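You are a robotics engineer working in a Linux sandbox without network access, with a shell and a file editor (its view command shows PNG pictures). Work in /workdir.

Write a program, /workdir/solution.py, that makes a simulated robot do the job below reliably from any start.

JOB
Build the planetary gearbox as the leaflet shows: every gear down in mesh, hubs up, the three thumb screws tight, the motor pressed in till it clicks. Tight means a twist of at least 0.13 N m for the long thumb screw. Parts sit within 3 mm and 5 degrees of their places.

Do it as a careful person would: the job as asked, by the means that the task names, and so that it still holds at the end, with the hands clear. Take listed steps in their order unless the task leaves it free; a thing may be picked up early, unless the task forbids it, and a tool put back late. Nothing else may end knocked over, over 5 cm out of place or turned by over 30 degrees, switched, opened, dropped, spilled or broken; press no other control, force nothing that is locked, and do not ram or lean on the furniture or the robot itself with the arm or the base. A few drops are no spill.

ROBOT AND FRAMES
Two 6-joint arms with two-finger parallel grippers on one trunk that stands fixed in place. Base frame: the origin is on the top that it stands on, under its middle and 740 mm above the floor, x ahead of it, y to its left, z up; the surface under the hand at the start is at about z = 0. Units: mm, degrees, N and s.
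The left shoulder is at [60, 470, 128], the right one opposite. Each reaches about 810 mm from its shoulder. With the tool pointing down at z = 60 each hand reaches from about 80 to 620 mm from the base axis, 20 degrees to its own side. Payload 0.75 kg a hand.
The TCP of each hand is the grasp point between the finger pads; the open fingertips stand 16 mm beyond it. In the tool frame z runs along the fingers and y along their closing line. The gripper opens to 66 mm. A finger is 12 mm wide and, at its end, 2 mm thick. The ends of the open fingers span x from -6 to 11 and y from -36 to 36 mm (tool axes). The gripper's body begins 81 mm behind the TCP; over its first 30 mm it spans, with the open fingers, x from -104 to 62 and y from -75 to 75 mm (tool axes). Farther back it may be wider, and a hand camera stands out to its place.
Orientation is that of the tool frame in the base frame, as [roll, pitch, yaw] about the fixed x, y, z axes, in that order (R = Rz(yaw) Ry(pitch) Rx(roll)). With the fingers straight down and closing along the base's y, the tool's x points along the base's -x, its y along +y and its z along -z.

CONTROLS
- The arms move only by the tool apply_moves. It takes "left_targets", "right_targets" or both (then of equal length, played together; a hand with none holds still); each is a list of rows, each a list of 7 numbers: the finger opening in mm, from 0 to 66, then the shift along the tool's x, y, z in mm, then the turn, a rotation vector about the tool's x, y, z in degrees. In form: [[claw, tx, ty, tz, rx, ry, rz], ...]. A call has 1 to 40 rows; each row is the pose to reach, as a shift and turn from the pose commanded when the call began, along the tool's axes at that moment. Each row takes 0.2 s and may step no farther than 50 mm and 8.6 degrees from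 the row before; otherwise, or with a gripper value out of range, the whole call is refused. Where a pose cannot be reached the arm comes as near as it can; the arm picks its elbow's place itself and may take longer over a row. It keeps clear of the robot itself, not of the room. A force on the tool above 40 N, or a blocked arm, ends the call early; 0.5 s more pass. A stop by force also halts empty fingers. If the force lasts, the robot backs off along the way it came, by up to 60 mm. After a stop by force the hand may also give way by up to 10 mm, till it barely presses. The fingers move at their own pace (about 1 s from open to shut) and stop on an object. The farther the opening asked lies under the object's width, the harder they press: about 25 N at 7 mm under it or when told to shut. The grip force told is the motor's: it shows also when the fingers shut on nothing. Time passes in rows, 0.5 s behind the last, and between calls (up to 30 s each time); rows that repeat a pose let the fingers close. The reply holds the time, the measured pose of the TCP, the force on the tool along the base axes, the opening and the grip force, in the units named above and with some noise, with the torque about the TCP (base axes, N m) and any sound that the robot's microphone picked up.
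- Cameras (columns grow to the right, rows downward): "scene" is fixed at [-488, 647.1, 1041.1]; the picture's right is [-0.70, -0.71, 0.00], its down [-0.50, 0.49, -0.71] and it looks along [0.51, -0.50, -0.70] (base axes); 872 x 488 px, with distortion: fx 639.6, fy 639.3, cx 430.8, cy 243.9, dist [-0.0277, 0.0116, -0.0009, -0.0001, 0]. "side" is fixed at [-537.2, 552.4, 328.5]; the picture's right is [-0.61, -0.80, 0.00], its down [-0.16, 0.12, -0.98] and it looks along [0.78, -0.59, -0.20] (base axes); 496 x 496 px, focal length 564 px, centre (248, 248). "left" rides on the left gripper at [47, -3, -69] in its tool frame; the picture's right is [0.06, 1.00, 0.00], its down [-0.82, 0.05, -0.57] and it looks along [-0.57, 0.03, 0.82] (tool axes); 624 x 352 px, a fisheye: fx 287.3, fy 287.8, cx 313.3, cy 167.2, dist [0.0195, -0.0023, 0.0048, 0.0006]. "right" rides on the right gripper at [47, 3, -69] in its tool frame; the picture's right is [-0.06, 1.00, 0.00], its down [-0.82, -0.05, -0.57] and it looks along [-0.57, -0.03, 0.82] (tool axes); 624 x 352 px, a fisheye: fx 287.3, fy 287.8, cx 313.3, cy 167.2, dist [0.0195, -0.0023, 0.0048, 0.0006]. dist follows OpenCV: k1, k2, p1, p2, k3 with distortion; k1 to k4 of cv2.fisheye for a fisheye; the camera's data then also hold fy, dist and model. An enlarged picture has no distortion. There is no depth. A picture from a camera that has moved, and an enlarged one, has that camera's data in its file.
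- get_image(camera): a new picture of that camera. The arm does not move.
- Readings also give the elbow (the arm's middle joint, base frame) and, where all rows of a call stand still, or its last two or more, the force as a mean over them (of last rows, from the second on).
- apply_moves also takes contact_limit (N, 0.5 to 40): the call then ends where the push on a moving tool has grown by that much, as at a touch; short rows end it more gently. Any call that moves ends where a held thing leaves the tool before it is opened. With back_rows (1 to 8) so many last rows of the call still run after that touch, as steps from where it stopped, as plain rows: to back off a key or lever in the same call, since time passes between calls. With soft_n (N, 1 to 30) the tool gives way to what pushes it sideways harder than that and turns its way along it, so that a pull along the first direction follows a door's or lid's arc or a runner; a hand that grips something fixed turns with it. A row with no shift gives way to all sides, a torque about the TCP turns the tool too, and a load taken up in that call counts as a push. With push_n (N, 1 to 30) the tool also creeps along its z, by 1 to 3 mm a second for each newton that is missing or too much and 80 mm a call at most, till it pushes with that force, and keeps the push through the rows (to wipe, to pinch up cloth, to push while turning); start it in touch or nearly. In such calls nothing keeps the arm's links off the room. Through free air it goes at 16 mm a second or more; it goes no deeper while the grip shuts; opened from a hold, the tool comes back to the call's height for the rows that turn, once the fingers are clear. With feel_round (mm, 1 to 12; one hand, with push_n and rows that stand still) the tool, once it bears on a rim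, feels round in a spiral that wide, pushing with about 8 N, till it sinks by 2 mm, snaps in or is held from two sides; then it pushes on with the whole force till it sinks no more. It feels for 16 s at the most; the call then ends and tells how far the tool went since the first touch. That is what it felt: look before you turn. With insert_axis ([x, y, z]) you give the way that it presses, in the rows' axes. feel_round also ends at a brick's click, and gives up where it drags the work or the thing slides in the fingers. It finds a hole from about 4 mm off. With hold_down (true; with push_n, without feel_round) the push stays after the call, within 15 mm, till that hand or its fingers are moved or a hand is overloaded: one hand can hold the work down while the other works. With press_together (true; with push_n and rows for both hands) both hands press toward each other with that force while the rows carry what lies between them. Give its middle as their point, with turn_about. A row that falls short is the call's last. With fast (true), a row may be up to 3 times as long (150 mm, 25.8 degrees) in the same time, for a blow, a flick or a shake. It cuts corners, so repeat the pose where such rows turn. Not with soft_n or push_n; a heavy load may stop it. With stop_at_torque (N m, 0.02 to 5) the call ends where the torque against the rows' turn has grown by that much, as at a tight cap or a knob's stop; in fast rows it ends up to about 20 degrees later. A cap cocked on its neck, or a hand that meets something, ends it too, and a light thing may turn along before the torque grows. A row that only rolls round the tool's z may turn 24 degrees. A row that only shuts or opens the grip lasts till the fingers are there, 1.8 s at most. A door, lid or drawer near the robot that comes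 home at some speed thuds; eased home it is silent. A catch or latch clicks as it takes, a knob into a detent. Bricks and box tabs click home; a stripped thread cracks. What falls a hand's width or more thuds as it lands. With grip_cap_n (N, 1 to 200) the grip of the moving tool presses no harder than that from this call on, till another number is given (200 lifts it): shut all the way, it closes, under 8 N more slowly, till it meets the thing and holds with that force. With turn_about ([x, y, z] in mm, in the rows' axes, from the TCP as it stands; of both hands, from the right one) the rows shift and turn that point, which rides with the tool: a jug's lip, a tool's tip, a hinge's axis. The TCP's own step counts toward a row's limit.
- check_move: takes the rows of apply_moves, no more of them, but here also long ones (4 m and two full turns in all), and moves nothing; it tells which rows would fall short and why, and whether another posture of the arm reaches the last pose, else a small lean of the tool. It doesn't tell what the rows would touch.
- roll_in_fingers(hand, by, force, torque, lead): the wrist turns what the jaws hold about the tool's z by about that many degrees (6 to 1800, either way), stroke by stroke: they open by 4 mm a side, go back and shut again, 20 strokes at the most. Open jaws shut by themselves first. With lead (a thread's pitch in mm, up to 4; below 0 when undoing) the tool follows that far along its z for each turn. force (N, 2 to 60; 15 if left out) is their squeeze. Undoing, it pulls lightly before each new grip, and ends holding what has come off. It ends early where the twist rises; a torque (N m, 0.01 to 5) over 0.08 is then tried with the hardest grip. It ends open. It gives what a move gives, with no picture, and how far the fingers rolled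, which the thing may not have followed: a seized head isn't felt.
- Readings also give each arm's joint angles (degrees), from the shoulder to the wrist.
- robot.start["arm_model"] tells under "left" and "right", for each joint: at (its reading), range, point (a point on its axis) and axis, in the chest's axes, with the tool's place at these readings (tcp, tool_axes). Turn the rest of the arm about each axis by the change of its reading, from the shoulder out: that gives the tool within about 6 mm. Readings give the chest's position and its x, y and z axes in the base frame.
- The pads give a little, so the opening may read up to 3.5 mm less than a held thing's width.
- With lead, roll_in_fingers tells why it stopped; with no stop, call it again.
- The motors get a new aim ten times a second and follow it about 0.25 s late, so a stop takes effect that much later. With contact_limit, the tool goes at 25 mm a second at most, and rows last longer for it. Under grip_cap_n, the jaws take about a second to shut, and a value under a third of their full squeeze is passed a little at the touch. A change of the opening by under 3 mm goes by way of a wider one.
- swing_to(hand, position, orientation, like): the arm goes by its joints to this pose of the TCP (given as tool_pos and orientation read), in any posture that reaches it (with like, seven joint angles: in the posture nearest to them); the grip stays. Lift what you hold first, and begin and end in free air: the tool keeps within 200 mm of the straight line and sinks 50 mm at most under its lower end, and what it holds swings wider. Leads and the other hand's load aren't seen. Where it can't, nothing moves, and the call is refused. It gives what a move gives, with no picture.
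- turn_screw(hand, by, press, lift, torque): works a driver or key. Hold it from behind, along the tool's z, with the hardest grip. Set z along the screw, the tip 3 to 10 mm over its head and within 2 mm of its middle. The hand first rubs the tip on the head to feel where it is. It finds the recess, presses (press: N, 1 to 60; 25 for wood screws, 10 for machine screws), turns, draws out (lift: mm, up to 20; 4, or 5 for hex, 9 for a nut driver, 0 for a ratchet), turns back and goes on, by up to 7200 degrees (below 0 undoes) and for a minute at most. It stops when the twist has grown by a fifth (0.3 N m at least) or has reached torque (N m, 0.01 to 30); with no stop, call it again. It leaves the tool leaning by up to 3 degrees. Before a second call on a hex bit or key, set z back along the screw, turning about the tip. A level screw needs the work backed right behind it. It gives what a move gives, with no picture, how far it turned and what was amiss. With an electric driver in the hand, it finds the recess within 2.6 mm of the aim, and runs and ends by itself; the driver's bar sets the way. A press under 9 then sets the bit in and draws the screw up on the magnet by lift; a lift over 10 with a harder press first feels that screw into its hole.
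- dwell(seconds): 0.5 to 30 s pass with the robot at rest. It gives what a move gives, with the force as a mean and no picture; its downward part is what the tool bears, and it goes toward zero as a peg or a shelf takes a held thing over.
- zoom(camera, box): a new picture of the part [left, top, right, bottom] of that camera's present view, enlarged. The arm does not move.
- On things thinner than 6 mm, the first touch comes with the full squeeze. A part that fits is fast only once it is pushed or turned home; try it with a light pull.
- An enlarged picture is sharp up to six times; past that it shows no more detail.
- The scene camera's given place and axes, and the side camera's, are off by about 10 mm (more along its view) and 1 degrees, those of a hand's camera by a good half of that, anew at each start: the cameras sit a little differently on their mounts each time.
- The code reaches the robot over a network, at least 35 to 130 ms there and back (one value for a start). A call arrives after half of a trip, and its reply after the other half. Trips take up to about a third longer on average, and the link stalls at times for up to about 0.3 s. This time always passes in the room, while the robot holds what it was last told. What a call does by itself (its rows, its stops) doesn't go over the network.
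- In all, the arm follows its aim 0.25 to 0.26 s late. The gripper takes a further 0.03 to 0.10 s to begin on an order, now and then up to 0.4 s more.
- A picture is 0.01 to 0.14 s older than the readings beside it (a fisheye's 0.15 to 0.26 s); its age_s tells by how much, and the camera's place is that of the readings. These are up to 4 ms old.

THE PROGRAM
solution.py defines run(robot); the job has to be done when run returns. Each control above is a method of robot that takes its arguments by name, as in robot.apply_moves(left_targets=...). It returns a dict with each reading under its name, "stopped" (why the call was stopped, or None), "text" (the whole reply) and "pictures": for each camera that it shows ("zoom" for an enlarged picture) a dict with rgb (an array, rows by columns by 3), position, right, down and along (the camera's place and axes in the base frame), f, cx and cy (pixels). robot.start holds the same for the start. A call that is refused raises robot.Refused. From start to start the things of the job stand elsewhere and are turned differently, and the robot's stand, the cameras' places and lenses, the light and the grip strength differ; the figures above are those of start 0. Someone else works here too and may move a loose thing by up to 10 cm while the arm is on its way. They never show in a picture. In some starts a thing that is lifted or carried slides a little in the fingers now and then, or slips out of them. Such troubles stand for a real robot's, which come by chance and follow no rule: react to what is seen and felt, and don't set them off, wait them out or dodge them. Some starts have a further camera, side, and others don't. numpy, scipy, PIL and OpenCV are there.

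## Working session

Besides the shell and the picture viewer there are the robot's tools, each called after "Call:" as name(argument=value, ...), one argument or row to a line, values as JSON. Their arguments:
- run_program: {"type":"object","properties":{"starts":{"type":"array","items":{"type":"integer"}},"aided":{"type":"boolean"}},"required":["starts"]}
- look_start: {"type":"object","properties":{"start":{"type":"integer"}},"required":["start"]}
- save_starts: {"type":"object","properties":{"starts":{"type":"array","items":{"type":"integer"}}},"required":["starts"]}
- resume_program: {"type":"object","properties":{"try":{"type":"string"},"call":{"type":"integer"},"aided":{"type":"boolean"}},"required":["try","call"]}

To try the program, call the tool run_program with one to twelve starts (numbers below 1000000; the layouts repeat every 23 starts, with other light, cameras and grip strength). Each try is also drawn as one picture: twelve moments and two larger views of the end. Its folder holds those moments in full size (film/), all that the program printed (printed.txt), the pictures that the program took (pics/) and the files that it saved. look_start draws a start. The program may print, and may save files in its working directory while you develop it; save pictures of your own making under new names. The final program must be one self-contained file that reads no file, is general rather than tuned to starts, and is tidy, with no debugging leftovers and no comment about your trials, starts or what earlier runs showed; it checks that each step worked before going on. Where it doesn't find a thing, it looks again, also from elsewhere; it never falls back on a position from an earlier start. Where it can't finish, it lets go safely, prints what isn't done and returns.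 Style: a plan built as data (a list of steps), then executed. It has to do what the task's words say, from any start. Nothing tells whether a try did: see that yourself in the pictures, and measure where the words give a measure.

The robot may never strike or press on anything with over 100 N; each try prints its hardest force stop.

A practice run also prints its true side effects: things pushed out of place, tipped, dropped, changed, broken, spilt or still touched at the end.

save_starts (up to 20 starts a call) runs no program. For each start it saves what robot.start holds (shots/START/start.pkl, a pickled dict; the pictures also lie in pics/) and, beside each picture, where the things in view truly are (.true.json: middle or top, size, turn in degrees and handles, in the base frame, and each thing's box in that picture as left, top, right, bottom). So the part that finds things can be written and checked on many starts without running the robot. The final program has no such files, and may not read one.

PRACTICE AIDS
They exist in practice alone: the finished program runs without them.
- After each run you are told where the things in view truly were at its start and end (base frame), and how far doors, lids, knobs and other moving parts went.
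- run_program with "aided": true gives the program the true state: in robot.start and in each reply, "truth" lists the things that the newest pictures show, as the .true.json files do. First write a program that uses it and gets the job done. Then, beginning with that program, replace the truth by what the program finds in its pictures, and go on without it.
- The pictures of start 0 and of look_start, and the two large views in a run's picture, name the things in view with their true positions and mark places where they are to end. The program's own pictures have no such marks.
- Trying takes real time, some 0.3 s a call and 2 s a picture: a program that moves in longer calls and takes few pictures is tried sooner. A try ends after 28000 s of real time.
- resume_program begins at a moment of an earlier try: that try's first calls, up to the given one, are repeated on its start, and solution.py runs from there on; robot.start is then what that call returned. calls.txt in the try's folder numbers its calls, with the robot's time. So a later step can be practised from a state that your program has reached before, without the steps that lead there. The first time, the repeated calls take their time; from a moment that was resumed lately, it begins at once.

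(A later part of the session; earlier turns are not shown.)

View /workdir/view/m1.png

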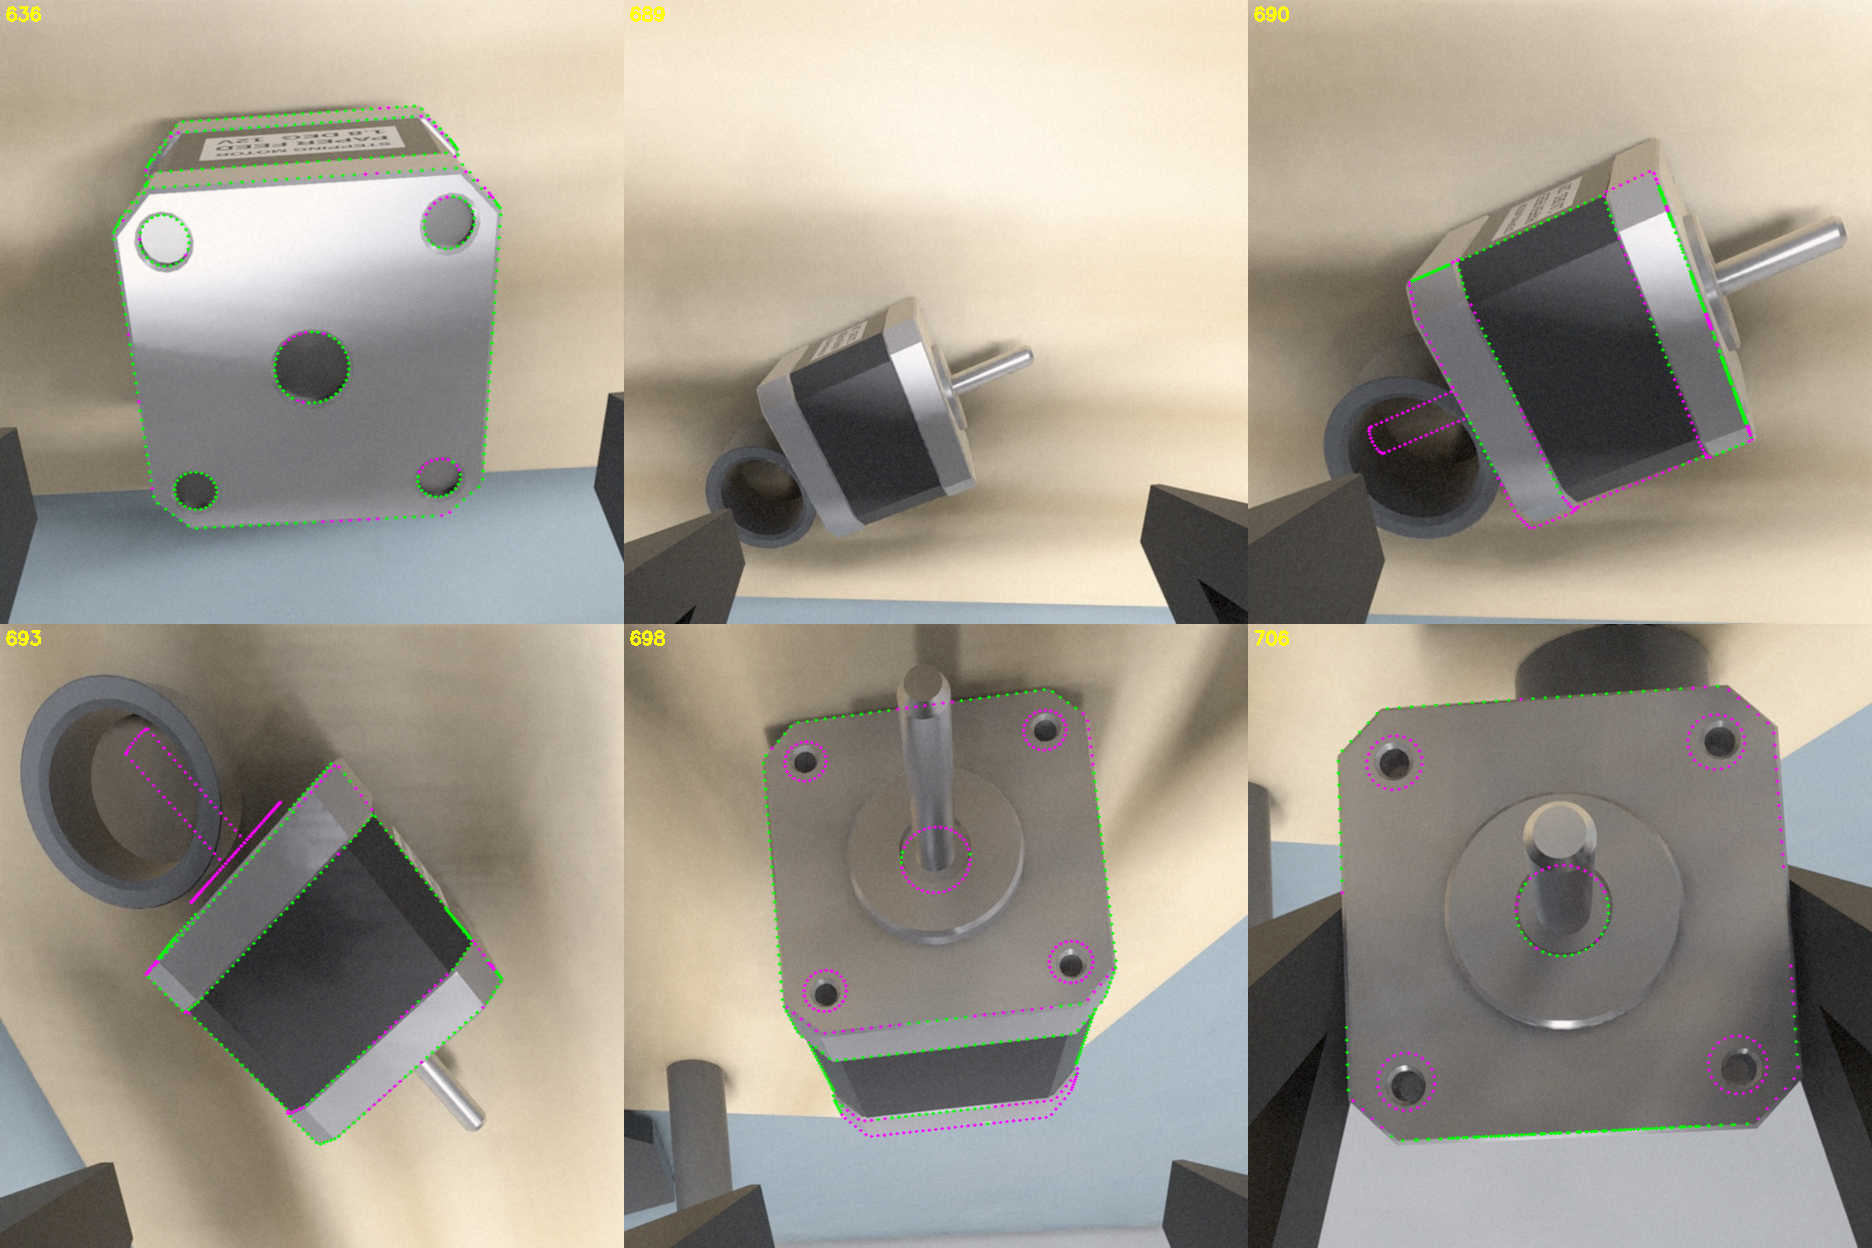

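```bash
cd /workdir; cat src/30_view.py
```

```text
# ---------------------------------------------------------------- fitting models to a picture

@dataclass
class Fit:
    """A part's pose in the camera's frame, with what the picture tells about a small motion of the part."""
    T: np.ndarray
    information: np.ndarray
    score: float
    count: int

    def beats(self, least):
        return self.count >= 30 and self.score > least


class View:
    """One undistorted picture, with its edge and colour maps. With a cell, edge points count once in so many pixels."""

    def __init__(self, picture, cell=0.0):
        self.f, self.centre, self.cell = picture["f"], np.array([picture["cx"], picture["cy"]]), cell
        self.rgb = picture["rgb"].astype(np.float32)
        self.size = np.array(self.rgb.shape[1::-1])
        self.tensor = self._edge_tensor(self.rgb)
        self._coarse, self._colours = {}, {}

    @staticmethod
    def _edge_tensor(rgb, blur=0.9):
        """Gradients of brightness and colour, scaled so that a faint but clear edge has a strength near one."""
        smooth = cv2.GaussianBlur(rgb, (0, 0), blur)
        level = cv2.GaussianBlur(rgb.mean(2), (0, 0), 8) + 25
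        mix = np.float32([[0.33, 0.34, 0.33], [0.5, -0.5, 0], [0.25, 0.25, -0.5]])
        channels = smooth @ mix.T
        gx, gy = (cv2.Scharr(channels, -1, *d, scale=1 / 32) / level[..., None] for d in ((1, 0), (0, 1)))
        tensor = np.dstack([(gx * gx).sum(2), (gx * gy).sum(2), (gy * gy).sum(2)])
        grain = math.sqrt(np.median(tensor[::3, ::3, 0] + tensor[::3, ::3, 2]))
        return tensor / max(2.5 * grain, 0.012) ** 2

    @staticmethod
    def _across(tensor, nx, ny):
        """The strength of an edge across the direction (nx, ny), and the share of the gradient in it."""
        along = tensor[..., 0] * nx * nx + 2 * tensor[..., 1] * nx * ny + tensor[..., 2] * ny * ny
        along = np.maximum(along, 0)
        return np.sqrt(along), along / (tensor[..., 0] + tensor[..., 2] + 1e-9)

    def coarse(self, step):
        """For eight directions, how much of an edge lies near each pixel of the picture shrunk by the step."""
        if step not in self._coarse:
            small = cv2.resize(self.rgb, None, fx=1 / step, fy=1 / step, interpolation=cv2.INTER_AREA)
            tensor, maps = self._edge_tensor(small, 0.5), []
            for a in np.arange(8) * math.pi / 8:
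                strength, share = self._across(tensor, math.cos(a), math.sin(a))
                maps.append(cv2.GaussianBlur(strength / (strength + 2.5) * share ** 4, (0, 0), 0.8))
            self._coarse[step] = np.array(maps, np.float32)
        return self._coarse[step]

    def colour(self, name):
        """Where the picture shows that colour, from 0 to 1."""
        if name not in self._colours:
            hsv = cv2.cvtColor(cv2.GaussianBlur(self.rgb, (0, 0), 1) / 255, cv2.COLOR_RGB2HSV)
            self._colours[name] = COLOURS[name](*cv2.split(hsv)).astype(np.float32)
        return self._colours[name]

    def project(self, points):
        return points[..., :2] / np.maximum(points[..., 2:], 1.0) * self.f + self.centre

    def inside(self, pixels, border=3):
        return ((pixels > border) & (pixels < self.size - 1 - border)).all(-1)

    def ray(self, pixel):
        return np.r_[(np.asarray(pixel) - self.centre) / self.f, 1.0]

    def unhidden(self, shape, T, points, others, margin=0.5):
        """Which of the shape's points neither it nor the other things (shape, pose) hide."""
        clear = ~shape.hides(points, inv(T)[:3, 3], -0.12)
        for other, place, *grown in others:
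            back = inv(place)
            clear[clear] = ~other.hides(carry(back @ T, points[clear]), back[:3, 3], grown[0] if grown else margin)
        return clear

    def normals(self, T, points, tangents):
        """Pixels and unit normals of edge points, and how long a unit of their tangents appears."""
        inner = carry(T, points)
        pixels = self.project(inner)
        along = (self.project(inner + 0.1 * tangents @ T[:3, :3].T) - pixels) * inner[:, 2:] / (0.1 * self.f)
        length = norm(along, axis=1) + 1e-9
        return pixels, np.c_[-along[:, 1], along[:, 0]] / length[:, None], length

    def samples(self, shape, T, others, border=3):
        """The edge points of the shape that show in the picture: their indices, the points and the tangents."""
        points, tangents = shape.edges(inv(T)[:3, 3])
        pixels, _, length = self.normals(T, points, tangents)
        keep = np.flatnonzero(self.inside(pixels, border) & (length > 0.2) & (carry(T, points)[:, 2] > 20))
        keep = keep[self.unhidden(shape, T, points[keep], others)]
        if self.cell:
            keep = keep[np.unique(np.rint(pixels[keep] / self.cell) @ (1, 1e4), return_index=True)[1]]
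        return keep, points[keep], tangents[keep]

    def candidates(self, pixels, normals, reach):
        """The edges along each normal: their offsets in pixels and their weights."""
        steps = np.arange(-reach - 1, reach + 1.1, 0.7)
        spots = pixels[:, None] + steps[:, None] * normals[:, None]
        side = np.c_[normals[:, 1], -normals[:, 0]][:, None]
        tensor = sum(cv2.remap(self.tensor, (spots + k * side).astype(np.float32), None, cv2.INTER_LINEAR)
                     for k in (-1.2, 0, 1.2)) / 3
        strength, share = self._across(tensor, normals[:, :1], normals[:, 1:])
        before, here, after = strength[:, :-2], strength[:, 1:-1], strength[:, 2:]
        weight = ((here > before) & (here >= after)) * here ** 2 / (here ** 2 + 1.5) * share[:, 1:-1] ** 4
        weight *= 0.75 + 0.25 * here / (here + 6)
        offset = steps[1:-1] + 0.35 * (before - after) / np.minimum(before - 2 * here + after, -1e-9)
        best = np.argsort(-weight, axis=1)[:, :max(3, int(reach) // 2 + 1)]
        return np.take_along_axis(offset, best, 1).clip(-99, 99), np.take_along_axis(weight, best, 1)

    def slopes(self, T, points, normals):
        """How far each point moves along its normal (pixels) for a small motion of the part in its own frame."""
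        inner = carry(T, points)
        depth = inner[:, 2:]
        push = np.c_[normals, -(normals * inner[:, :2]).sum(1, keepdims=True) / depth] * self.f / depth @ T[:3, :3]
        return np.c_[push, np.cross(points, push)]

    def fit(self, shape, T, covariance, others=(), start=None, reaches=(9, 4, 3)):
        """Draws the model onto the edges. T and the covariance (of a motion in the part's frame) are the prior."""
        prior, stiffness = T, inv(covariance)
        T = T if start is None else start
        information, score, points = np.zeros((6, 6)), 0.0, ()
        for reach in reaches:
            _, points, tangents = self.samples(shape, T, others)
            if len(points) < 12:
                return Fit(T, np.zeros((6, 6)), 0.0, len(points))
            pixels, normals, _ = self.normals(T, points, tangents)
            offset, weight = self.candidates(pixels, normals, reach)
            J = self.slopes(T, points, normals)
            base = untwist(inv(prior) @ T)
            worth = min(1.0, 150 / len(points))
            moves = self._starts(J, covariance, reach) if reach > 4 else np.zeros((1, 6))
            for width in np.geomspace(max(reach / 4, 1.0), 0.8, 7):
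                miss = offset - (moves @ J.T)[..., None]
                near = weight * np.exp(-0.5 * (miss / width) ** 2)
                total = near.sum(2)
                trust = worth / (total + 0.15) / (1.2 * width) ** 2
                H = np.einsum("kn,ni,nj->kij", trust * total, J, J, optimize=True)
                pull = (trust * (near * miss).sum(2)) @ J - (base + moves) @ stiffness
                moves = moves + np.linalg.solve(H + stiffness, pull[..., None])[..., 0]
            scores = (weight * np.exp(-0.5 * (offset - (moves @ J.T)[..., None]) ** 2)).max(2).mean(1)
            cost = 0.5 * ((base + moves) @ stiffness * (base + moves)).sum(1)
            best = np.argmax(scores - 0.004 * cost)
            T, information, score = T @ twist(moves[best]), H[best], scores[best]
        return Fit(T, information, float(score), len(points))

    @staticmethod
    def _starts(J, covariance, reach, count=20):
        """First guesses, spread over the motions that the prior allows and that stay within the reach."""
        allowed = inv(inv(covariance) + J.T @ J / len(J) / (0.3 * reach) ** 2)
        draws = np.random.default_rng(0).standard_normal((count, 6)) @ np.linalg.cholesky((allowed + allowed.T) / 2).T
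        return np.vstack([np.zeros(6), draws, -draws])

    def slide(self, shape, guesses, reach, others=(), step=2, keep=3, colour=None):
        """Slides each guessed pose over the picture by up to the reach (pixels); gives the best matches."""
        r, maps, found = max(1, int(reach / step)), self.coarse(step), []
        if colour:
            maps = [*maps, cv2.resize(self.colour(colour), maps.shape[:0:-1], interpolation=cv2.INTER_AREA)]
        maps = np.pad(maps, ((0, 0), (2 * r + 2, 2 * r + 2), (2 * r + 2, 2 * r + 2)))

        def mean_at(layers, pixels):
            cells = np.rint((pixels + 0.5) / step - 0.5).astype(int) + r + 2
            cells = cells.clip(0, np.array(maps.shape[:0:-1]) - 2 * r - 1)
            return sum(maps[b, y:y + 2 * r + 1, x:x + 2 * r + 1] for b, (x, y) in zip(layers, cells)) / len(cells)

        for T in guesses:
            _, points, tangents = self.samples(shape, T, others, border=-reach)
            if len(points) < 12:
                continue
            thin = max(1, len(points) // 220)
            pixels, normals, _ = self.normals(T, points[::thin], tangents[::thin])
            total = mean_at(np.rint(np.arctan2(normals[:, 1], normals[:, 0]) * 8 / math.pi).astype(int) % 8, pixels)
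            if colour:
                total *= np.minimum(1.0, 0.2 + mean_at(itertools.repeat(8), self.project(carry(T, shape.paint))))
            middle = carry(T, points.mean(0))
            for _ in range(2):
                y, x = np.unravel_index(total.argmax(), total.shape)
                shift = np.r_[(np.array([x, y]) - r) * step * middle[2] / self.f, 0]
                found.append((float(total[y, x]), pose(p=shift) @ T))
                total[max(0, y - 3):y + 4, max(0, x - 3):x + 4] = 0
        return [T for _, T in sorted(found, key=lambda item: -item[0])[:keep]]

    def locate(self, shape, T, covariance, others=()):
        """Fits the model where the prior allows it to be, after a coarse search if that is a wide region."""
        middle = shape.points.mean(0)
        size = norm(shape.points - middle, axis=1).mean()
        seen = carry(T, middle)
        if seen[2] < 30:
            return Fit(T, np.zeros((6, 6)), 0.0, 0)
        pixels = size * self.f / seen[2]
        move = adjoint(pose(T[:3, :3]) @ pose(p=-middle))[:3]
        shifts, ray = move @ covariance @ move.T, seen / norm(seen)
        across = np.eye(3) - np.outer(ray, ray)
        reach = 3 * math.sqrt(np.linalg.eigvalsh(across @ shifts @ across)[-1]) * self.f / seen[2]
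        depth = min(0.2, 2.5 * math.sqrt(ray @ shifts @ ray) / norm(seen))
        spin = min(2.5 * math.sqrt(covariance[5, 5]), math.radians(shape.period) / 2)
        if max(reach, pixels * depth, pixels * spin) < 10:
            return self.fit(shape, T, covariance, others)
        step = int(np.clip(round(pixels / 45), 1, 4))
        grain = 3.0 * step / pixels
        spins = np.linspace(-spin, spin, 2 * round(spin / min(grain, math.radians(shape.period or 360) / 5)) + 1)
        scales = np.linspace(-depth, depth, 2 * round(depth / grain) + 1)
        guesses = [pose(p=seen * (scale - scales.mean())) @ T @ pose(turn([0, 0, a - spins.mean()]))
                   for a in spins for scale in scales]
        starts = self.slide(shape, guesses, min(max(reach, 3 * step), 220), others, step, keep=5)
        fits = [self.fit(shape, T, covariance, others, G, reaches=(12, 7, 4, 3)) for G in starts]
        return max(fits, key=lambda fit: fit.score, default=Fit(T, np.zeros((6, 6)), 0.0, 0))

    def painted_share(self, shape, T):
        """The share of the shape's marked spots at which the picture shows its colour."""
        if not shape.colour:
            return 1.0
        pixels = self.project(carry(T, shape.paint))
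        x, y = pixels[self.inside(pixels)].round().astype(int).T
        return float(self.colour(shape.colour)[y, x].mean()) if len(x) > 2 else 0.5

    def search(self, kind, ground, others):
        """Fits a part that lies any way up near the origin of that level ground. Hidden edges count against it."""
        shape, size, starts = kind.shape, kind.size, None
        about = shape.paint.mean(0) if shape.colour else kind.middle
        guesses = [ground @ shape.resting(R, about) for R in orientations(shape.period)]
        for pixels, keep in ((45, 10), (130, 1)):
            scale = min(1.0, pixels * guesses[0][2, 3] / (size * self.f))
            cx, cy = (self.centre + 0.5) * scale - 0.5
            view = View({"rgb": cv2.resize(self.rgb, None, fx=scale, fy=scale, interpolation=cv2.INTER_AREA),
                         "f": self.f * scale, "cx": cx, "cy": cy}, pixels / 30)
            reach = pixels * min(1.0, 30 / size)
            starts = starts or view.slide(shape, guesses, reach, (), 2, 70, shape.colour) or guesses[:1]
            fits = [view.fit(shape, T, spread(size / 8, 7, 7), others, reaches=(12, 7, 4, 3)) for T in starts]
            for fit in fits:
                shown = fit.count / max(1, fit.count, len(view.samples(shape, fit.T, (), -999)[0]))
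                grounded = abs(shape.span(inv(ground) @ fit.T)[0]) < 18
                fit.score *= grounded * shown * min(1.0, 0.6 + view.painted_share(shape, fit.T))
            fits = sorted(fits, key=lambda fit: -fit.score)[:keep]
            starts = [fit.T for fit in fits]
        return fits[0]


class Plan(View):
    """A picture laid flat at some height, one pixel a millimetre, without the known things (given by their points)."""

    SIDE, PAD = 520, 62

    def __init__(self, view, camera, level, known):
        free = np.ones(view.rgb.shape[:2], np.float32)
        for points in known:
            corners = cv2.convexHull(view.project(carry(inv(camera), points)).clip(-9999, 9999).astype(np.int32))
            cv2.fillConvexPoly(free, corners, 0)
            cv2.polylines(free, [corners], True, 0, 5)
        self.corner = camera[:2, 3] + camera[:2, 2] * (level - camera[2, 3]) / camera[2, 2] - self.SIDE / 2
        lens = np.array([[view.f, 0, view.centre[0]], [0, view.f, view.centre[1]], [0, 0, 1]])
        H = lens @ inv(camera)[:3] @ flat(*self.corner, level)[:, [0, 1, 3]]
        size = (self.SIDE, self.SIDE)
        self.shown = cv2.warpPerspective(free, H, size, flags=cv2.WARP_INVERSE_MAP)
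        rgb = cv2.warpPerspective(cv2.GaussianBlur(view.rgb, (0, 0), 0.7), H, size,
                                  flags=cv2.INTER_LINEAR | cv2.WARP_INVERSE_MAP, borderMode=cv2.BORDER_REFLECT)
        super().__init__({"rgb": rgb, "f": 1, "cx": 0, "cy": 0})

    def peaks(self, scores, most, apart):
        """The best scores with their pixels."""
        for _ in range(most):
            y, x = np.unravel_index(scores.argmax(), scores.shape)
            yield float(scores[y, x]), x, y
            cv2.circle(scores, (int(x), int(y)), int(apart), 0, -1)

    def spot(self, outline, most):
        """Where that outline may lie: a list of (score, x, y, yaw)."""
        side, pad = self.SIDE, self.PAD
        widen = np.ones((3, 3) if norm(outline.points, axis=1).max() > 20 else (1, 1))
        maps = np.pad([cv2.dilate(m, widen) * self.shown for m in self.coarse(1)], ((0, 0), (pad, pad), (pad, pad)))

        def mean_at(layers, points):
            cells = np.rint(points[:, :2]).astype(int) + pad
            return sum(m[y:y + side, x:x + side] for m, (x, y) in zip(layers, cells)) / len(points)

        yaws, scores = np.arange(0, max(outline.period, 1), 6), []
        for yaw in yaws:
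            tangents = carry(flat(yaw=yaw), outline.tangents)
            bins = np.rint(np.arctan2(tangents[:, 0], -tangents[:, 1]) * 8 / math.pi).astype(int) % 8
            scores.append(mean_at((maps[b] for b in bins), carry(flat(yaw=yaw), outline.points)))
        best = np.max(scores, axis=0)
        if outline.colour:
            best *= mean_at(itertools.repeat(np.pad(self.colour(outline.colour) * self.shown, pad)), outline.paint)
        return [(score, *(self.corner + (x, y)), float(yaws[np.argmax([s[y, x] for s in scores])]))
                for score, x, y in self.peaks(best, most, 16)]

    def heaps(self, colour, size, most):
        """Where something of that size and colour may lie, as (score, x, y). Without a colour, crossing edges count."""
        if colour:
            paint = self.colour(colour) * self.shown
            scores = cv2.GaussianBlur(paint, (0, 0), 0.7 * size) - cv2.GaussianBlur(paint, (0, 0), 1.7 * size)
        else:
            maps = np.array([cv2.GaussianBlur(m * self.shown, (0, 0), 0.7 * size) for m in self.coarse(1)])
            scores = np.sort(maps, axis=0)[:5].sum(0)
        return [(score, *(self.corner + (x, y))) for score, x, y in self.peaks(scores, most, 1.5 * size)]
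```

```bash
cd /workdir; sed -n 1,134p src/70_build.py; sed -n 194,400p src/70_build.py; cat src/80_plan.py
```

```text
# ---------------------------------------------------------------- picking up and putting in

@dataclass
class Seat:
    """Where a part belongs, in the frame of the part that it sits on."""
    kind: Kind
    on: Kind
    at: tuple
    gates: tuple        # how high over its seat the part is when it meets each thing that guides it
    yaw: float = 0.0
    mesh: int = 0       # how far a gear must be turned for each degree that its carrier stands turned
    slack: float = 1.5  # how high over its seat it may be let go


AIMS = ((0, 0, 0), (0, 0, 0), (0.7, 0, 5), (-0.35, 0.6, -5), (-0.35, -0.6, 10), (0, 0, -10))
TIGHT = 0.13        # N m
RUN_DOWN = -4.1     # a thumb screw's height over its seat once its collar bears on the lid
HOME = 1.3          # the most that the motor seems to stand over its seat once it has clicked


class Builder(Cell):
    """Moves parts from the table into the gearbox."""

    # seats

    def last(self, kind):
        return next(p for p in reversed(self.built) if p.kind is kind)

    def part_in(self, seat):
        spot = carry(self.last(seat.on).place(), seat.at)
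        return min((p for p in self.built if p.kind is seat.kind), key=lambda p: norm(p.place()[:3, 3] - spot))

    def poses_in(self, seat):
        """The poses that the part may have in its seat, in the frame of the part under it."""
        carrier = yaw_of(self.belief.between(self.stand, self.last(seat.on))[0])
        yaw = seat.yaw + wrap(seat.mesh * carrier, 30)
        return [flat(*seat.at, yaw + a) for a in np.arange(0, 359, seat.kind.shape.period or 15)]

    def offset(self, part, seat):
        """How the part stands off its seat: the shift, and the tilt."""
        T = self.belief.between(self.last(seat.on), part)[0]
        return T[:3, 3] - seat.at, tilt_of(T)

    def gap(self, part, seat):
        return self.offset(part, seat)[0][2]

    # picking up

    def grips(self, arm, part):
        """The grips that have room, the least awkward first: (hold, lean, the tool's pose in the part's frame)."""
        kind, place, options = part.kind, part.place(), []
        for hold, lean in itertools.product(kind.holds, {*range(-180, 180, 10), *kind.leans}):
            for grip in hold.grips(lean):
                take = place @ grip
                if lean_of(take) < 62 and abs(take[2, 1]) < 0.45:
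                    cost = (lean - kind.leans[0]) ** 2 if lean in kind.leans else 1e4 + (lean - max(kind.leans)) ** 2
                    cost += 2 * max(0, lean_of(take) - 25) ** 2 + 4000 * kind.holds.index(hold)
                    cost += 2000 * sum(norm(turn_vector(R.T @ take[:3, :3])) < 0.5 for R in self.failed)
                    cost = 50 * cost + arm.strain(raised(take, 60)) + (200 * take[2, 1]) ** 2
                    options.append((cost, hold, lean, grip))
        floor = min(BOARD, kind.shape.span(place)[0])
        for _, hold, lean, grip in sorted(options, key=lambda option: option[0]):
            take = place @ grip
            if (finger_shape(round(hold.width + 3)).room_to(kind.shape, inv(grip)) > 0.3
                    and self.room(take, hold.width + 3, floor, part) > 0.5
                    and all(self.room(raised(take, up), hold.wide, floor) > 1 for up in (0, 12, 30))):
                yield hold, lean, grip

    def choose_grip(self, arm, part, seat):
        """A hold, the tool's pose in the part's frame, and the way that the hand faces over the seat. That is None
        where the part lies so that it must be set upright first."""
        kind, base, spare = part.kind, self.last(seat.on).place(), None
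        for hold, lean, grip in itertools.islice(self.grips(arm, part), 60):
            take, usual = part.place() @ grip, (hold, lean) == (kind.holds[0], kind.leans[0])
            puts = [base @ T @ grip for T in self.poses_in(seat) if hold is kind.holds[0] and lean in kind.leans]
            if (puts or not spare) and arm.reaches([raised(take, 60), take], hold.wide):
                spare = spare or (hold, grip, None)
                for put in sorted(puts, key=arm.strain)[:3]:
                    if ((usual or self.room(put, hold.width + 6, BOARD) > 1) and arm.strain(raised(put, 40)) < 100 ** 2
                            and arm.reaches([raised(put, seat.gates[0] + 15), put], hold.wide)):
                        return hold, grip, facing_of(put)
        if not spare:
            raise Trouble(f"the {kind.name} is out of reach")
        return spare

    def resight(self, arm, part):
        """Sees a loose part anew. One that is gone from its place is forgotten."""
        if not self.seek(arm, part, (spread((1, 1, 0.3), 0.3, 1.5), spread((7, 7, 1), 0.5, 20))):
            self.loose.remove(part)
            raise Trouble(f"the {part.kind.name} is no longer where it was")

    @staticmethod
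    def overlap(part, T):
        """How far the part stands up past the fingertips at that pose of the tool."""
        return part.kind.shape.span(part.place())[1] - carry(T, TIP)[2]

    def pick(self, part, seat):
        kind, arm = part.kind, self.arm_at(part.middle()[1])
        self.last_seen[kind] = part.middle()
        arm.hold, grip, arm.facing = self.choose_grip(arm, part, seat)
        over = self.overlap(part, part.place() @ grip)
        arm.opening = arm.hold.wide
        self.failed.append((part.place() @ grip)[:3, :3])
        self.travel(arm, raised(part.place() @ grip, over + 22), rest=4)
        self.resight(arm, part)
        arm.settle(raised(part.place() @ grip, over + 2), 1.2, rest=4)
        self.resight(arm, part)
        goal = raised(part.place() @ grip, 0.4)
        arm.settle(goal, 0.8, height=0.6, tries=6)
        if norm(arm.miss(goal)) < 2.5:
            arm.grip(arm.hold.width - 12, grip_cap_n=200)
        if not (arm.holds() and abs(arm.width + 1 - arm.hold.width) < 3.5):
            arm.grip(arm.hold.wide)
            arm.rise_to(goal[2, 3] + over + 10)
            raise Trouble(f"the fingers did not get round the {kind.name}")
        self.loose.remove(part)
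        self.holders += part.holder()
        arm.held, arm.clicked = part, False
        part.hang_on(arm.tool)
        part.loosen(spread((0.7, 0.7, 0.3), 1, 2), about=carry(inv(part.local), TIP))
        arm.move(raised(arm.place(), kind.draw + 12), rest=4, step=8)
        self.inspect(arm)
        self.failed.pop()
        return arm

    def inspect(self, arm):
        """Sees how the part sits in the fingers."""
        part, doubts = arm.held, (spread(0.3, 0.7, 0.5), spread(2.5, 5, 6), spread(4, 10, 10))
        if not (arm.holds() and self.seek(arm, part, doubts, 1.1, carry(inv(part.local), TIP))):
            raise Trouble(f"the {part.kind.name} is not to be seen in the fingers")

    # putting in

    def fit_part(self, seat):
        arm = self.pick(self.find(seat.kind), seat)
        if arm.facing is None:
            raise Trouble(f"the {seat.kind.name} has not been got upright")
        self.insert(arm, seat)
        part = self.let_go(arm, arm.hold.width + 6, self.last(seat.on))
        seated = self.sits(arm, part, seat)
        self.look_at_work(arm)
        if not seated:
            raise Trouble(f"the {seat.kind.name} does not sit in its place")

    # the thumb screws

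    def over_screw(self, arm, screw, depth, facing=None):
        """The tool's pose with its axis on the screw's and the fingertips that far down its head."""
        facing = facing_of(arm.place()) if facing is None else facing
        return tips_at(*carry(screw.place(), (0, 0, SCREW.height - depth)), facing) @ pose(p=(TIP[0] - 0.3, 0, 0))

    def see_screw(self, arm, screw):
        if not self.seek(arm, screw, (spread((0.4, 0.4, 0.7), 0.2, 20), spread(2.5, 0.5, 20))):
            raise Trouble("the thumb screw is not to be seen")

    def straddle(self, arm, screw):
        """Brings the open fingers round the screw's head, as deep as the lid's frame allows."""
        self.see_screw(arm, screw)
        room = self.belief.between(self.last(LID), screw)[0][2, 3] + SCREW.height - LID.height
        x, y, z = carry(inv(arm.place()) @ screw.place(), (0, 0, SCREW.height))
        if not (-1.2 < x < 2.2 and abs(y) < 2.9 and 4 < TIP[2] - z < room + 1.5):
            arm.settle(self.over_screw(arm, screw, min(7.0, room)), 0.6, height=0.8, tries=8)
            arm.relax()

    def tighten(self, seat):
        """Runs the screw down with a light grip, then turns it with the hardest grip till the twist is reached."""
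        screw = self.part_in(seat)
        arm = self.arm_at(screw.place()[1, 3])
        wide = arm.opening = SCREW.holds[0].width + 5.5
        self.travel(arm, self.over_screw(arm, screw, -15, -30 * arm.sign), rest=4)
        self.look_at_work(arm)
        try:
            for _ in range(10):
                arm.roll_to(-160, wide)
                self.straddle(arm, screw)
                left = self.gap(screw, seat) - RUN_DOWN
                if left < 0:
                    break
                stiff = arm.roll_to(160, 0, 1.5, 23 if left > 0.9 else 12, grip_cap_n=16, stop_at_torque=0.07)
                if stiff and left < 1.3:
                    break
            for _ in range(4):
                arm.roll_to(min(0.0, arm.roll()), wide)
                self.straddle(arm, screw)
                reached = arm.roll_to(arm.roll() + 110, 0, step=5, grip_cap_n=200, stop_at_torque=TIGHT + 0.02)
                arm.roll_to(arm.roll() + 40, 0, step=4)
                self.see_screw(arm, screw)
                if reached and self.gap(screw, seat) < RUN_DOWN + 0.4:
                    return
            raise Trouble("the thumb screw does not get tight")
        finally:
            arm.grip(wide)
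            arm.rise_to(arm.place()[2, 3] + 25)
            arm.roll_to(0, wide)

    # the motor

    def press_home(self, seat):
        """Unless the motor has clicked home already, presses on it with the fingertips till it does."""
        motor, arm = self.part_in(seat), self.active

        def above(height):
            return tips_at(*carry(motor.place(), (0, 0, MOTOR.height + height)), arm.facing)

        for force in (15, 25, 30):
            if arm.clicked and self.gap(motor, seat) < HOME:
                return
            arm.opening = 20.0
            self.travel(arm, above(20), rest=4)
            arm.settle(above(2), 1.0)
            arm.press(force)
            self.travel(arm, above(20), rest=4)
            self.look_at_work(arm)
            motor.loosen(spread((0.5, 0.5, 3), 1.5, 1))
            self.look(arm, motor)
        if self.gap(motor, seat) > HOME:
            raise Trouble("the motor does not click home")

    # troubles

    def set_downs(self, arm):
        """The tool's poses at which the held part touches down, the best first: into its holder, or as near to upright
        as it stays. With each come the poses that the hand needs there, now and to take the part again."""
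        kind, grip = arm.held.kind, inv(arm.held.local)
        homes = [(other, T) for other, T in self.homes if T[1, 3] * arm.sign > 0]
        holders = [T for other, T in homes if other is kind and kind.holder]
        options = [(0, [T @ flat(yaw=a) @ grip]) for T in holders for a in range(0, 360, 30)]
        pairs = itertools.combinations_with_replacement([T[:2, 3] for _, T in homes], 2)
        spots = [np.r_[(a + b) / 2, BOARD] for a, b in pairs]
        taken = np.vstack([carry(T, shape.points[::9]) for shape, T in self.things(spots[0], 999)] + [np.zeros(3)])
        low, high = np.min(spots, axis=0) - 30, np.max(spots, axis=0) + 30
        roomy = sorted(spots, key=lambda p: -min(*norm((taken - p)[:, :2], axis=1), *(p - low)[:2], *(high - p)[:2]))
        for spot, facing, lean in itertools.product(roomy[:6], range(-150, 151, 30), range(-60, 61, 4)):
            R = pose((tips_at(0, 0, 0, facing, lean) @ arm.held.local)[:3, :3])
            poses = [pose(p=spot) @ kind.shape.resting(R, kind.middle) @ grip]
            if kind.lies:
                poses.append(tips_at(*spot[:2], 30, math.degrees(math.atan2(-R[1, 2], -R[0, 2])), -40))
            options.append((20 + abs(tilt_of(R) - kind.lies), poses))
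        options.sort(key=lambda option: option[0] + max(arm.strain(raised(T, 60)) for T in option[1]) / 2000)
        return [poses for _, poses in options]

    def set_down(self, arm):
        """Sets the held part down on its board and forgets it, as it may tip over or right itself."""
        part, kind, wide = arm.held, arm.held.kind, arm.hold.wide
        for goal, *later in self.set_downs(arm):
            place = goal @ part.local
            others = [(shape, T) for shape, T in self.things(place[:3, 3], 200) if norm(T[:3, 3] - place[:3, 3]) > 4]
            if (all(self.room(T, wide, BOARD) > 0.5 for T in (goal, *later))
                    and all(kind.shape.room_to(shape, inv(place) @ T) > 4 for shape, T in others)
                    and all(arm.reaches([raised(T, 60), T], wide) for T in (goal, *later))):
                break
        else:
            raise Trouble(f"there is no room to set the {kind.name} down")
        self.travel(arm, raised(goal, kind.draw + 12), rest=4)
        arm.settle(raised(goal, kind.draw + 4), 0.8, part.local[:3, 3])
        free = arm.push
        for _ in range(4):
            arm.sink(arm.miss(goal)[2] + 1)
            if arm.push > free + 3.5 or arm.miss(goal)[2] < 0.5:
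                break
        self.forget(self.let_go(arm, wide))

    def forget(self, part):
        """The part has fallen somewhere near to where it was last known."""
        self.last_seen[part.kind], self.upset = part.middle(), True

    def recover(self, seat):
        """Empties the hands after a trouble. Tells whether the part has slipped out of them into its seat."""
        for arm in self.arms.values():
            if arm.held and arm.holds():
                self.set_down(arm)
            elif arm.held:
                part = self.let_go(arm, arm.hold.width + 6, self.last(seat.on))
                self.forget(part)
                if norm(self.offset(part, seat)[0][:2]) < 25:
                    part.local = min(self.poses_in(seat), key=lambda T: abs(wrap(yaw_of(T) - yaw_of(part.local))))
                    return self.sits(arm, part, seat)
        return False

    def carry_out(self, act, seat):
        trouble, tries, self.failed = None, 12, []
        while tries > 0:
            try:
                if trouble and self.recover(seat):
                    return None
                if isinstance(trouble, Lost):
                    self.find_work()
                return act(self, seat)
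            except Trouble as latest:
                trouble, tries = latest, tries - (4 if isinstance(latest, Missing) else 1)
        raise trouble

    def withdraw(self):
        """Leaves the hands empty and clear of the work."""
        for arm in 3 * [self.active] if self.active else ():
            with contextlib.suppress(Trouble):
                if arm.held and arm.holds():
                    self.set_down(arm)
                return self.park(arm)

# ---------------------------------------------------------------- the plan

SCREW_SEATS = [Seat(SCREW, LID, (*leg, -51), (85.6, 54, 29), slack=3) for leg in LEGS]
MOTOR_SEAT = Seat(MOTOR, LID, (0, 0, 34.6), (14, 10.4), slack=9)

PLAN = [
    ("finding the stand and the parts", Builder.survey, None),
    ("the bearing into the stand", Builder.fit_part, Seat(BEARING, STAND, (0, 0, 36.7), (3.4,), slack=2.2)),
    ("the blue carrier into the bearing", Builder.fit_part, Seat(BLUE, STAND, (0, 0, 18.6), (26.3,), 60)),
    ("the lower ring gear onto the stand", Builder.fit_part, Seat(RING, STAND, (0, 0, 32.2), (3.2,))),
    *[(f"planet gear {n} onto the blue carrier", Builder.fit_part, Seat(PLANET, BLUE, (*pin, 32.8), (15.2,), 15, -3))
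      for n, pin in enumerate(PINS, 1)],
    ("the green carrier between the planets", Builder.fit_part, Seat(GREEN, BLUE, (0, 0, 32.8), (8.8,), 0, 3)),
    ("the upper ring gear onto the lower", Builder.fit_part, Seat(RING, STAND, (0, 0, 57.1), (3.2,))),
    *[(f"planet gear {n} onto the green carrier", Builder.fit_part, Seat(PLANET, GREEN, (*pin, 24.8), (15.2,), 15, -3))
      for n, pin in enumerate(PINS, 4)],
    ("the sun gear between the planets", Builder.fit_part, Seat(SUN, GREEN, (0, 0, 24.8), (8.8,), 0, 3)),
    ("the lid onto the ring gears", Builder.fit_part, Seat(LID, STAND, (0, 0, 81.9), (4,))),
    *[(f"thumb screw {n} through the lid", Builder.fit_part, seat) for n, seat in enumerate(SCREW_SEATS, 1)],
    *[(f"thumb screw {n} tight", Builder.tighten, seat) for n, seat in enumerate(SCREW_SEATS, 1)],
    ("the motor into the lid", Builder.fit_part, MOTOR_SEAT),
    ("the motor pressed home", Builder.press_home, MOTOR_SEAT),
]


def run(robot):
    builder, steps = Builder(robot), list(PLAN)
    try:
        while steps:
            builder.carry_out(*steps[0][1:])
            del steps[0]
        print("The gearbox is built.")
    except (Trouble, ArithmeticError, LookupError, ValueError, cv2.error) as trouble:
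        print(f"Stopped: {trouble}.")
        print("Not done:", "; ".join(title for title, _, _ in steps))
    builder.withdraw()
```

```bash
cd /workdir; cat dev/eng.py; cat dev/x_drop.py; cat dev/x_rand.py; cat dev/x_steps.py; grep -l "identify motor" runs/*/log.txt
```

```text
import pickle,glob,sys,time,json,os,types
for f in sorted(glob.glob('/workdir/src/[0-5]*.py')): exec(open(f).read())
np.set_printoptions(precision=2,suppress=True,linewidth=200)
campose=camera_pose
KINDS={k.name:k for k in (STAND,*LOOSE)}
def overlay(v,items,sc=1.5,gam=.7):
    im=cv2.resize((255*(v.rgb/v.rgb.max())**gam).astype('uint8')[...,::-1],None,fx=sc,fy=sc,interpolation=cv2.INTER_CUBIC)
    for shape,T,others in items:
        _,P,t=v.samples(shape,T,others)
        if len(P)<2: continue
        px,n,_=v.normals(T,P,t); off,w=v.candidates(px,n,3); g=(w*np.exp(-.5*off**2)).max(1)
        for p,gg in zip((px+.5)*sc-.5,g): cv2.circle(im,(int(p[0]*8),int(p[1]*8)),8,(0,255,0) if gg>.35 else (255,0,255),-1,cv2.LINE_AA,3)
    return im
def sheet(ims,name,cols=3):
    h=max(i.shape[0] for i in ims); w=max(i.shape[1] for i in ims)
    ims=[cv2.copyMakeBorder(i,0,h-i.shape[0],0,w-i.shape[1],cv2.BORDER_CONSTANT) for i in ims]
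    while len(ims)%cols: ims.append(np.zeros_like(ims[0]))
    cv2.imwrite(name,np.vstack([np.hstack(ims[i:i+cols]) for i in range(0,len(ims),cols)]))
def calls(run):
    """call number -> (name, arguments, reply)"""
    f=open(run+'/calls.pkl','rb'); _,n,start=pickle.load(f); out={n:('start',{},start)}
    while True:
        try: c=pickle.load(f)
        except (EOFError,pickle.UnpicklingError): return out
        if not isinstance(c[2],str): n+=1; out[n]=c
def pic(c):
    p=dict(next(iter(c[2]['pictures'].values()))); p['rgb']=cv2.imdecode(p['rgb'],1); return p


# practice only: lets chosen parts fall on their way, to try the recovery
DROPS = dict(globals().get("DROPS", {}))
_insert = Builder.insert
def insert(self, arm, seat):
    index = next(i for i, step in enumerate(FULL) if step[2] is seat)
    if index in DROPS:
        (dx, dy, dz), lean = DROPS.pop(index)
        shut, T = arm.opening, arm.place()
        goal = pose(p=(dx, dy, dz)) @ T @ pose(turn([0, math.radians(lean), 0]))
        arm.move(raised(T, dz)); arm.move(goal, rest=2)
        log("DROP", seat.kind.name, ypr(arm.held.place()))
        arm.grip(66, rest=3); arm.move(raised(arm.place(), 40)); arm.grip(shut, rest=3)
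        raise Trouble("dropped for practice")
    return _insert(self, arm, seat)
Builder.insert = insert
traced(Cell, "admit", lambda cell, out, arm, kind, fit, doubt, *more: f"{kind.name} missing {cell.missing(kind)} " + (ypr(cell.loose[-1].place()) + f" tilt {tilt_of(cell.loose[-1].place()):.0f} span {np.round(kind.shape.span(cell.loose[-1].place()), 1)}" if cell.loose else ""))
_search = View.search
def search(self, kind, ground, others):
    t0 = time.process_time(); fit = _search(self, kind, ground, others); shape = kind.shape
    log(f"      search: {fit.score:.2f} n{fit.count} paint {self.painted_share(shape, fit.T):.1f} {time.process_time() - t0:.1f}s")
    os.makedirs("ov", exist_ok=True); cv2.imwrite(f"ov/{DEV['call']:04d}_search.jpg", overlay(self, shape, fit.T, others))
    return fit
View.search = search
_heaps = Plan.heaps
def heaps(self, *a):
    out = _heaps(self, *a); log("      heaps", a, np.round(out, 2).tolist()); return out
Plan.heaps = heaps
_set_down = Builder.set_down
def set_down(self, arm):
    part = arm.held; _set_down(self, arm); log("  set down at", ypr(part.place()), f"tilt {tilt_of(part.place()):.0f} lean {lean_of(arm.place()):.0f} cpu {time.process_time():.0f}")
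Builder.set_down = set_down
_identify = Cell.identify
def identify(self, kind, x, y, level):
    log(f"    identify {kind.name} at {x:.0f} {y:.0f} {level:.0f}")
    return _identify(self, kind, x, y, level)
Cell.identify = identify


# practice only: lets parts fall on their way to the gearbox, to try the recovery
WORD = {BEARING: "bearing", BLUE: "blue", RING: "ring gear", PLANET: "planet gear", GREEN: "green", SUN: "sun", LID: "lid", SCREW: "screw", MOTOR: "motor"}
ODDS = globals().get("ODDS") or {2: 0.5, 3: 0.1, 5: 0.15, 7: 0.3, 12: 0.1, 13: 0.3, 15: 0.4, 16: 0.3, 20: 0.9}
_note = note
def note(name, k, reply):
    _note(name, k, reply)
    if name == "zoom" and DEV.get("word"):
        for t in reply.get("truth") or []:
            if DEV["word"] in t["name"] and (t.get("tilt", 0) > 3 or DEV["word"] not in ("planet gear", "screw", "ring gear")):
                text = f"TRUTH {t['name']} {t.get('centre')} tilt {t.get('tilt')} z {t.get('foot_top_z')}"
                if DEV.get("truth") != text:
                    log("     ", text)
                DEV["truth"] = text
_insert2 = Builder.insert
def insert(self, arm, seat):
    index = next(i for i, step in enumerate(FULL) if step[2] is seat)
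    if "rng" not in DEV:
        DEV["rng"] = np.random.default_rng(int(abs(sum(arm.robot.start["left_tool_pos"]) * 1000)) + globals().get("SEED", 0))
        DEV["drops"] = [i for i, p in ODDS.items() if DEV["rng"].random() < p]
        log("PLANNED drops", DEV["drops"])
    if index in DEV["drops"]:
        DEV["drops"].remove(index); rng = DEV["rng"]
        shut, T, S = arm.opening, arm.place(), self.stand.place()
        way = (S - T)[:3, 3] * (1, 1, 0)
        way = way * rng.uniform(0.15, 1) * max(0.3, 1 - 125 / norm(way))
        goal = pose(p=way) @ T @ pose(turn([0, math.radians(rng.uniform(-25, 20)), 0]))
        with contextlib.suppress(Trouble):
            self.travel(arm, raised(goal, max(self.clear_height(arm, goal) - goal[2, 3], 0)), rest=2)
        log("===== TUMBLE", seat.kind.name, "real", round(time.time() - DEV["t0"]))
        log("DROP", seat.kind.name, ypr(arm.held.place()))
        DEV["word"], DEV["fell"] = WORD[seat.kind], index
        arm.grip(66, rest=3); arm.move(raised(arm.place(), 30)); arm.grip(shut, rest=3)
        arm.width = min(arm.width, arm.opening)
        raise Trouble("dropped for practice")
    if DEV.get("fell") == index:
        log("RESULT good", seat.kind.name, f"lean {lean_of(inv(arm.held.local)):.0f}")
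        DEV["word"] = None
    return _insert2(self, arm, seat)
Builder.insert = insert
_note3 = note
def note(name, k, reply):
    _note3(name, k, reply)
    if time.time() - DEV["t0"] > globals().get("LIMIT", 5200) and not DEV.get("late"):
        DEV["late"] = True
        raise ValueError("practice time is over")
plain_run, plain_carry_out, plain_init = run, Builder.carry_out, Builder.__init__
FULL = list(PLAN)
def carry_out(cell, act, seat):
    index = next(i for i, step in enumerate(FULL) if step[1] is act and step[2] is seat)
    save_state(cell, index)
    log("=====", index, FULL[index][0], "real", round(time.time() - DEV["t0"]))
    try:
        return plain_carry_out(cell, act, seat)
    except Exception:
        log(traceback.format_exc())
        raise
Builder.carry_out = carry_out


def run(robot):
    DEV["t0"] = time.time()
    resume, first = globals().get("RESUME"), 0
    robot = Recorder(robot, int(resume.split("_")[-1][:-4]) if resume else 0)
    if resume:
        cell, first, _ = load_state(resume, robot)
        first = globals().get("FIRST", first)
        cell.__dict__.update(globals().get("PATCH", {}))
        Builder.__init__ = lambda self, robot: self.__dict__.update(cell.__dict__)
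    PLAN[:] = [step for i, step in enumerate(FULL) if first <= i < globals().get("LAST", 99) and i not in globals().get("SKIP", ())]
    try:
        plain_run(robot)
    finally:
        finish()
    log("END real", round(time.time() - DEV["t0"]))
    print("cpu", round(time.process_time()))
runs/028_start100/log.txt
runs/028_start101/log.txt
runs/028_start102/log.txt
runs/028_start104/log.txt
runs/028_start105/log.txt
runs/028_start106/log.txt
runs/028_start107/log.txt
runs/028_start111/log.txt
runs/029_start112/log.txt
runs/029_start114/log.txt
runs/029_start115/log.txt
runs/029_start121/log.txt
runs/030_start35/log.txt
runs/031_start46/log.txt
```

```bash
cd /workdir; for r in $(grep -l "identify motor" runs/*/log.txt); do echo "== $r snap $(grep -c "'snap'" $r)"; grep "admit motor missing 0\|TRUTH.*motor\|RESULT good motor\|END" $r | awk '{ $2=""; print }' | tail -n +2 | cut -c1-130 | head -8; done
```

```text
== runs/028_start100/log.txt snap 0
[1453  admit motor missing 0 [ 47.21 -166.89 37.34] yaw 0.1 tilt [-0.11 -2.23] tilt 2 span [14.8 77.8]
[2108  END real 6966
== runs/028_start101/log.txt snap 0
[1605  admit motor missing 0 [ 147.17 -244.62 30.61] yaw 173.1 tilt [ 0.45 88.08] tilt 88 span [ 9.5 53. ]
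[1620  RESULT good motor lean 50
[1648  admit motor missing 0 [ 114.52 -169.84 30.91] yaw -166.2 tilt [ 0.71 89.77] tilt 90 span [ 9.8 52.2]
[1660  RESULT good motor lean 50
[2001  END real 6764
== runs/028_start102/log.txt snap 1
[831  admit motor missing 0 [ 146.26 -185.26 30.14] yaw 165.4 tilt [ 0.73 89.57] tilt 90 span [ 9. 51.6]
[843  RESULT good motor lean 41
[858  END real 3760
== runs/028_start104/log.txt snap 0
[805  admit motor missing 0 [ 50.91 162.52 45.76] yaw 89.1 tilt [-3.23 -0.44] tilt 3 span [23.2 86.6]
[852  admit motor missing 0 [ 51.16 164.75 44.53] yaw 89.0 tilt [-3.09 -0.24] tilt 3 span [21.9 85.3]
[901  admit motor missing 0 [ 51.34 160.95 43.56] yaw 89.1 tilt [-3.25 -0.4 ] tilt 3 span [21. 84.4]
[946  admit motor missing 0 [ 51.14 162.53 46.56] yaw 89.0 tilt [-3.06 -0.27] tilt 3 span [24. 87.3]
[999  admit motor missing 0 [ 51.45 163.14 36.09] yaw -1.0 tilt [ 0.33 -3.46] tilt 3 span [13.5 77. ]
[1048  admit motor missing 0 [ 51.24 162.37 46.23] yaw 89.0 tilt [-3.13 -0.33] tilt 3 span [23.6 87. ]
[1097  admit motor missing 0 [ 51.19 161.39 44.94] yaw 89.0 tilt [-3.09 -0.36] tilt 3 span [22.3 85.7]
[1145  admit motor missing 0 [ 51.37 159.29 40.73] yaw -0.9 tilt [ 0.52 -3.13] tilt 3 span [18.1 81.6]
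== runs/028_start105/log.txt snap 1
[1163  admit motor missing 0 [ 49.07 157.49 43.89] yaw 0.1 tilt [ 0.5 -2.18] tilt 2 span [21.3 84.4]
[1272  admit motor missing 0 [ 170.97 -151.27 30.73] yaw 177.0 tilt [ 1.08 89.41] tilt 89 span [ 9.5 52.3]
[1285  RESULT good motor lean 60
[1324  END real 5275
== runs/028_start106/log.txt snap 1
[805  admit motor missing 0 [ 220.25 -134.52 31.05] yaw -1.6 tilt [-0.61 89.63] tilt 90 span [ 9.9 52.4]
[818  RESULT good motor lean 60
[849  END real 4004
== runs/028_start107/log.txt snap 0
[2050  END real 7190
== runs/028_start111/log.txt snap 1
[801  admit motor missing 0 [ 146.07 -241.81 31.47] yaw -67.5 tilt [89.46 -0.44] tilt 89 span [10.4 52.9]
[824  admit motor missing 0 [ 142.77 -246.18 31.36] yaw -157.8 tilt [ 1.51 89.13] tilt 89 span [10.1 53.2]
[837  RESULT good motor lean 50
[864  END real 4091
== runs/029_start112/log.txt snap 1
[751  admit motor missing 0 [ 213.67 -155.6 30.33] yaw 76.6 tilt [89.8 0.96] tilt 90 span [ 9.2 51.6]
[782  admit motor missing 0 [ 95.2 -211.1 31.23] yaw 179.6 tilt [ 0.33 90.38] tilt 90 span [ 9.9 52.3]
[797  RESULT good motor lean 40
[816  END real 3045
== runs/029_start114/log.txt snap 1
[786  admit motor missing 0 [ 146.17 -132.98 30.7 ] yaw 171.9 tilt [ 0.53 89.4 ] tilt 89 span [ 9.6 52.2]
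[797  RESULT good motor lean 40
[812  END real 3021
== runs/029_start115/log.txt snap 1
[757  admit motor missing 0 [ 180.33 -161.08 30.5 ] yaw 177.5 tilt [ 1.02 89.06] tilt 89 span [ 9.3 52.3]
[769  RESULT good motor lean 40
[785  END real 2722
== runs/029_start121/log.txt snap 1
[760  admit motor missing 0 [ 235.77 -145.23 31.58] yaw 8.2 tilt [ 0.44 89.71] tilt 90 span [10.5 52.9]
[801  admit motor missing 0 [ 153.65 -209.4 30.35] yaw -151.1 tilt [-1.46 89.18] tilt 89 span [ 9.1 52.2]
[813  RESULT good motor lean 40
[871  END real 2856
== runs/030_start35/log.txt snap 1
[679  admit motor missing 0 [ 192.7 -243.41 49.57] yaw -110.7 tilt [ 140.77 -111.78] tilt 180 span [ 9.9 72.1]
[709  admit motor missing 0 [ 152.08 -212.79 30.46] yaw -89.4 tilt [88.85 -0.4 ] tilt 89 span [ 9.4 52.3]
[738  END real 3145
== runs/031_start46/log.txt snap 0
[693  admit motor missing 0 [ 224.14 -292.85 30.88] yaw 105.0 tilt [-5.03 91.1 ] tilt 91 span [ 8.2 52.7]
[756  END real 3650
```

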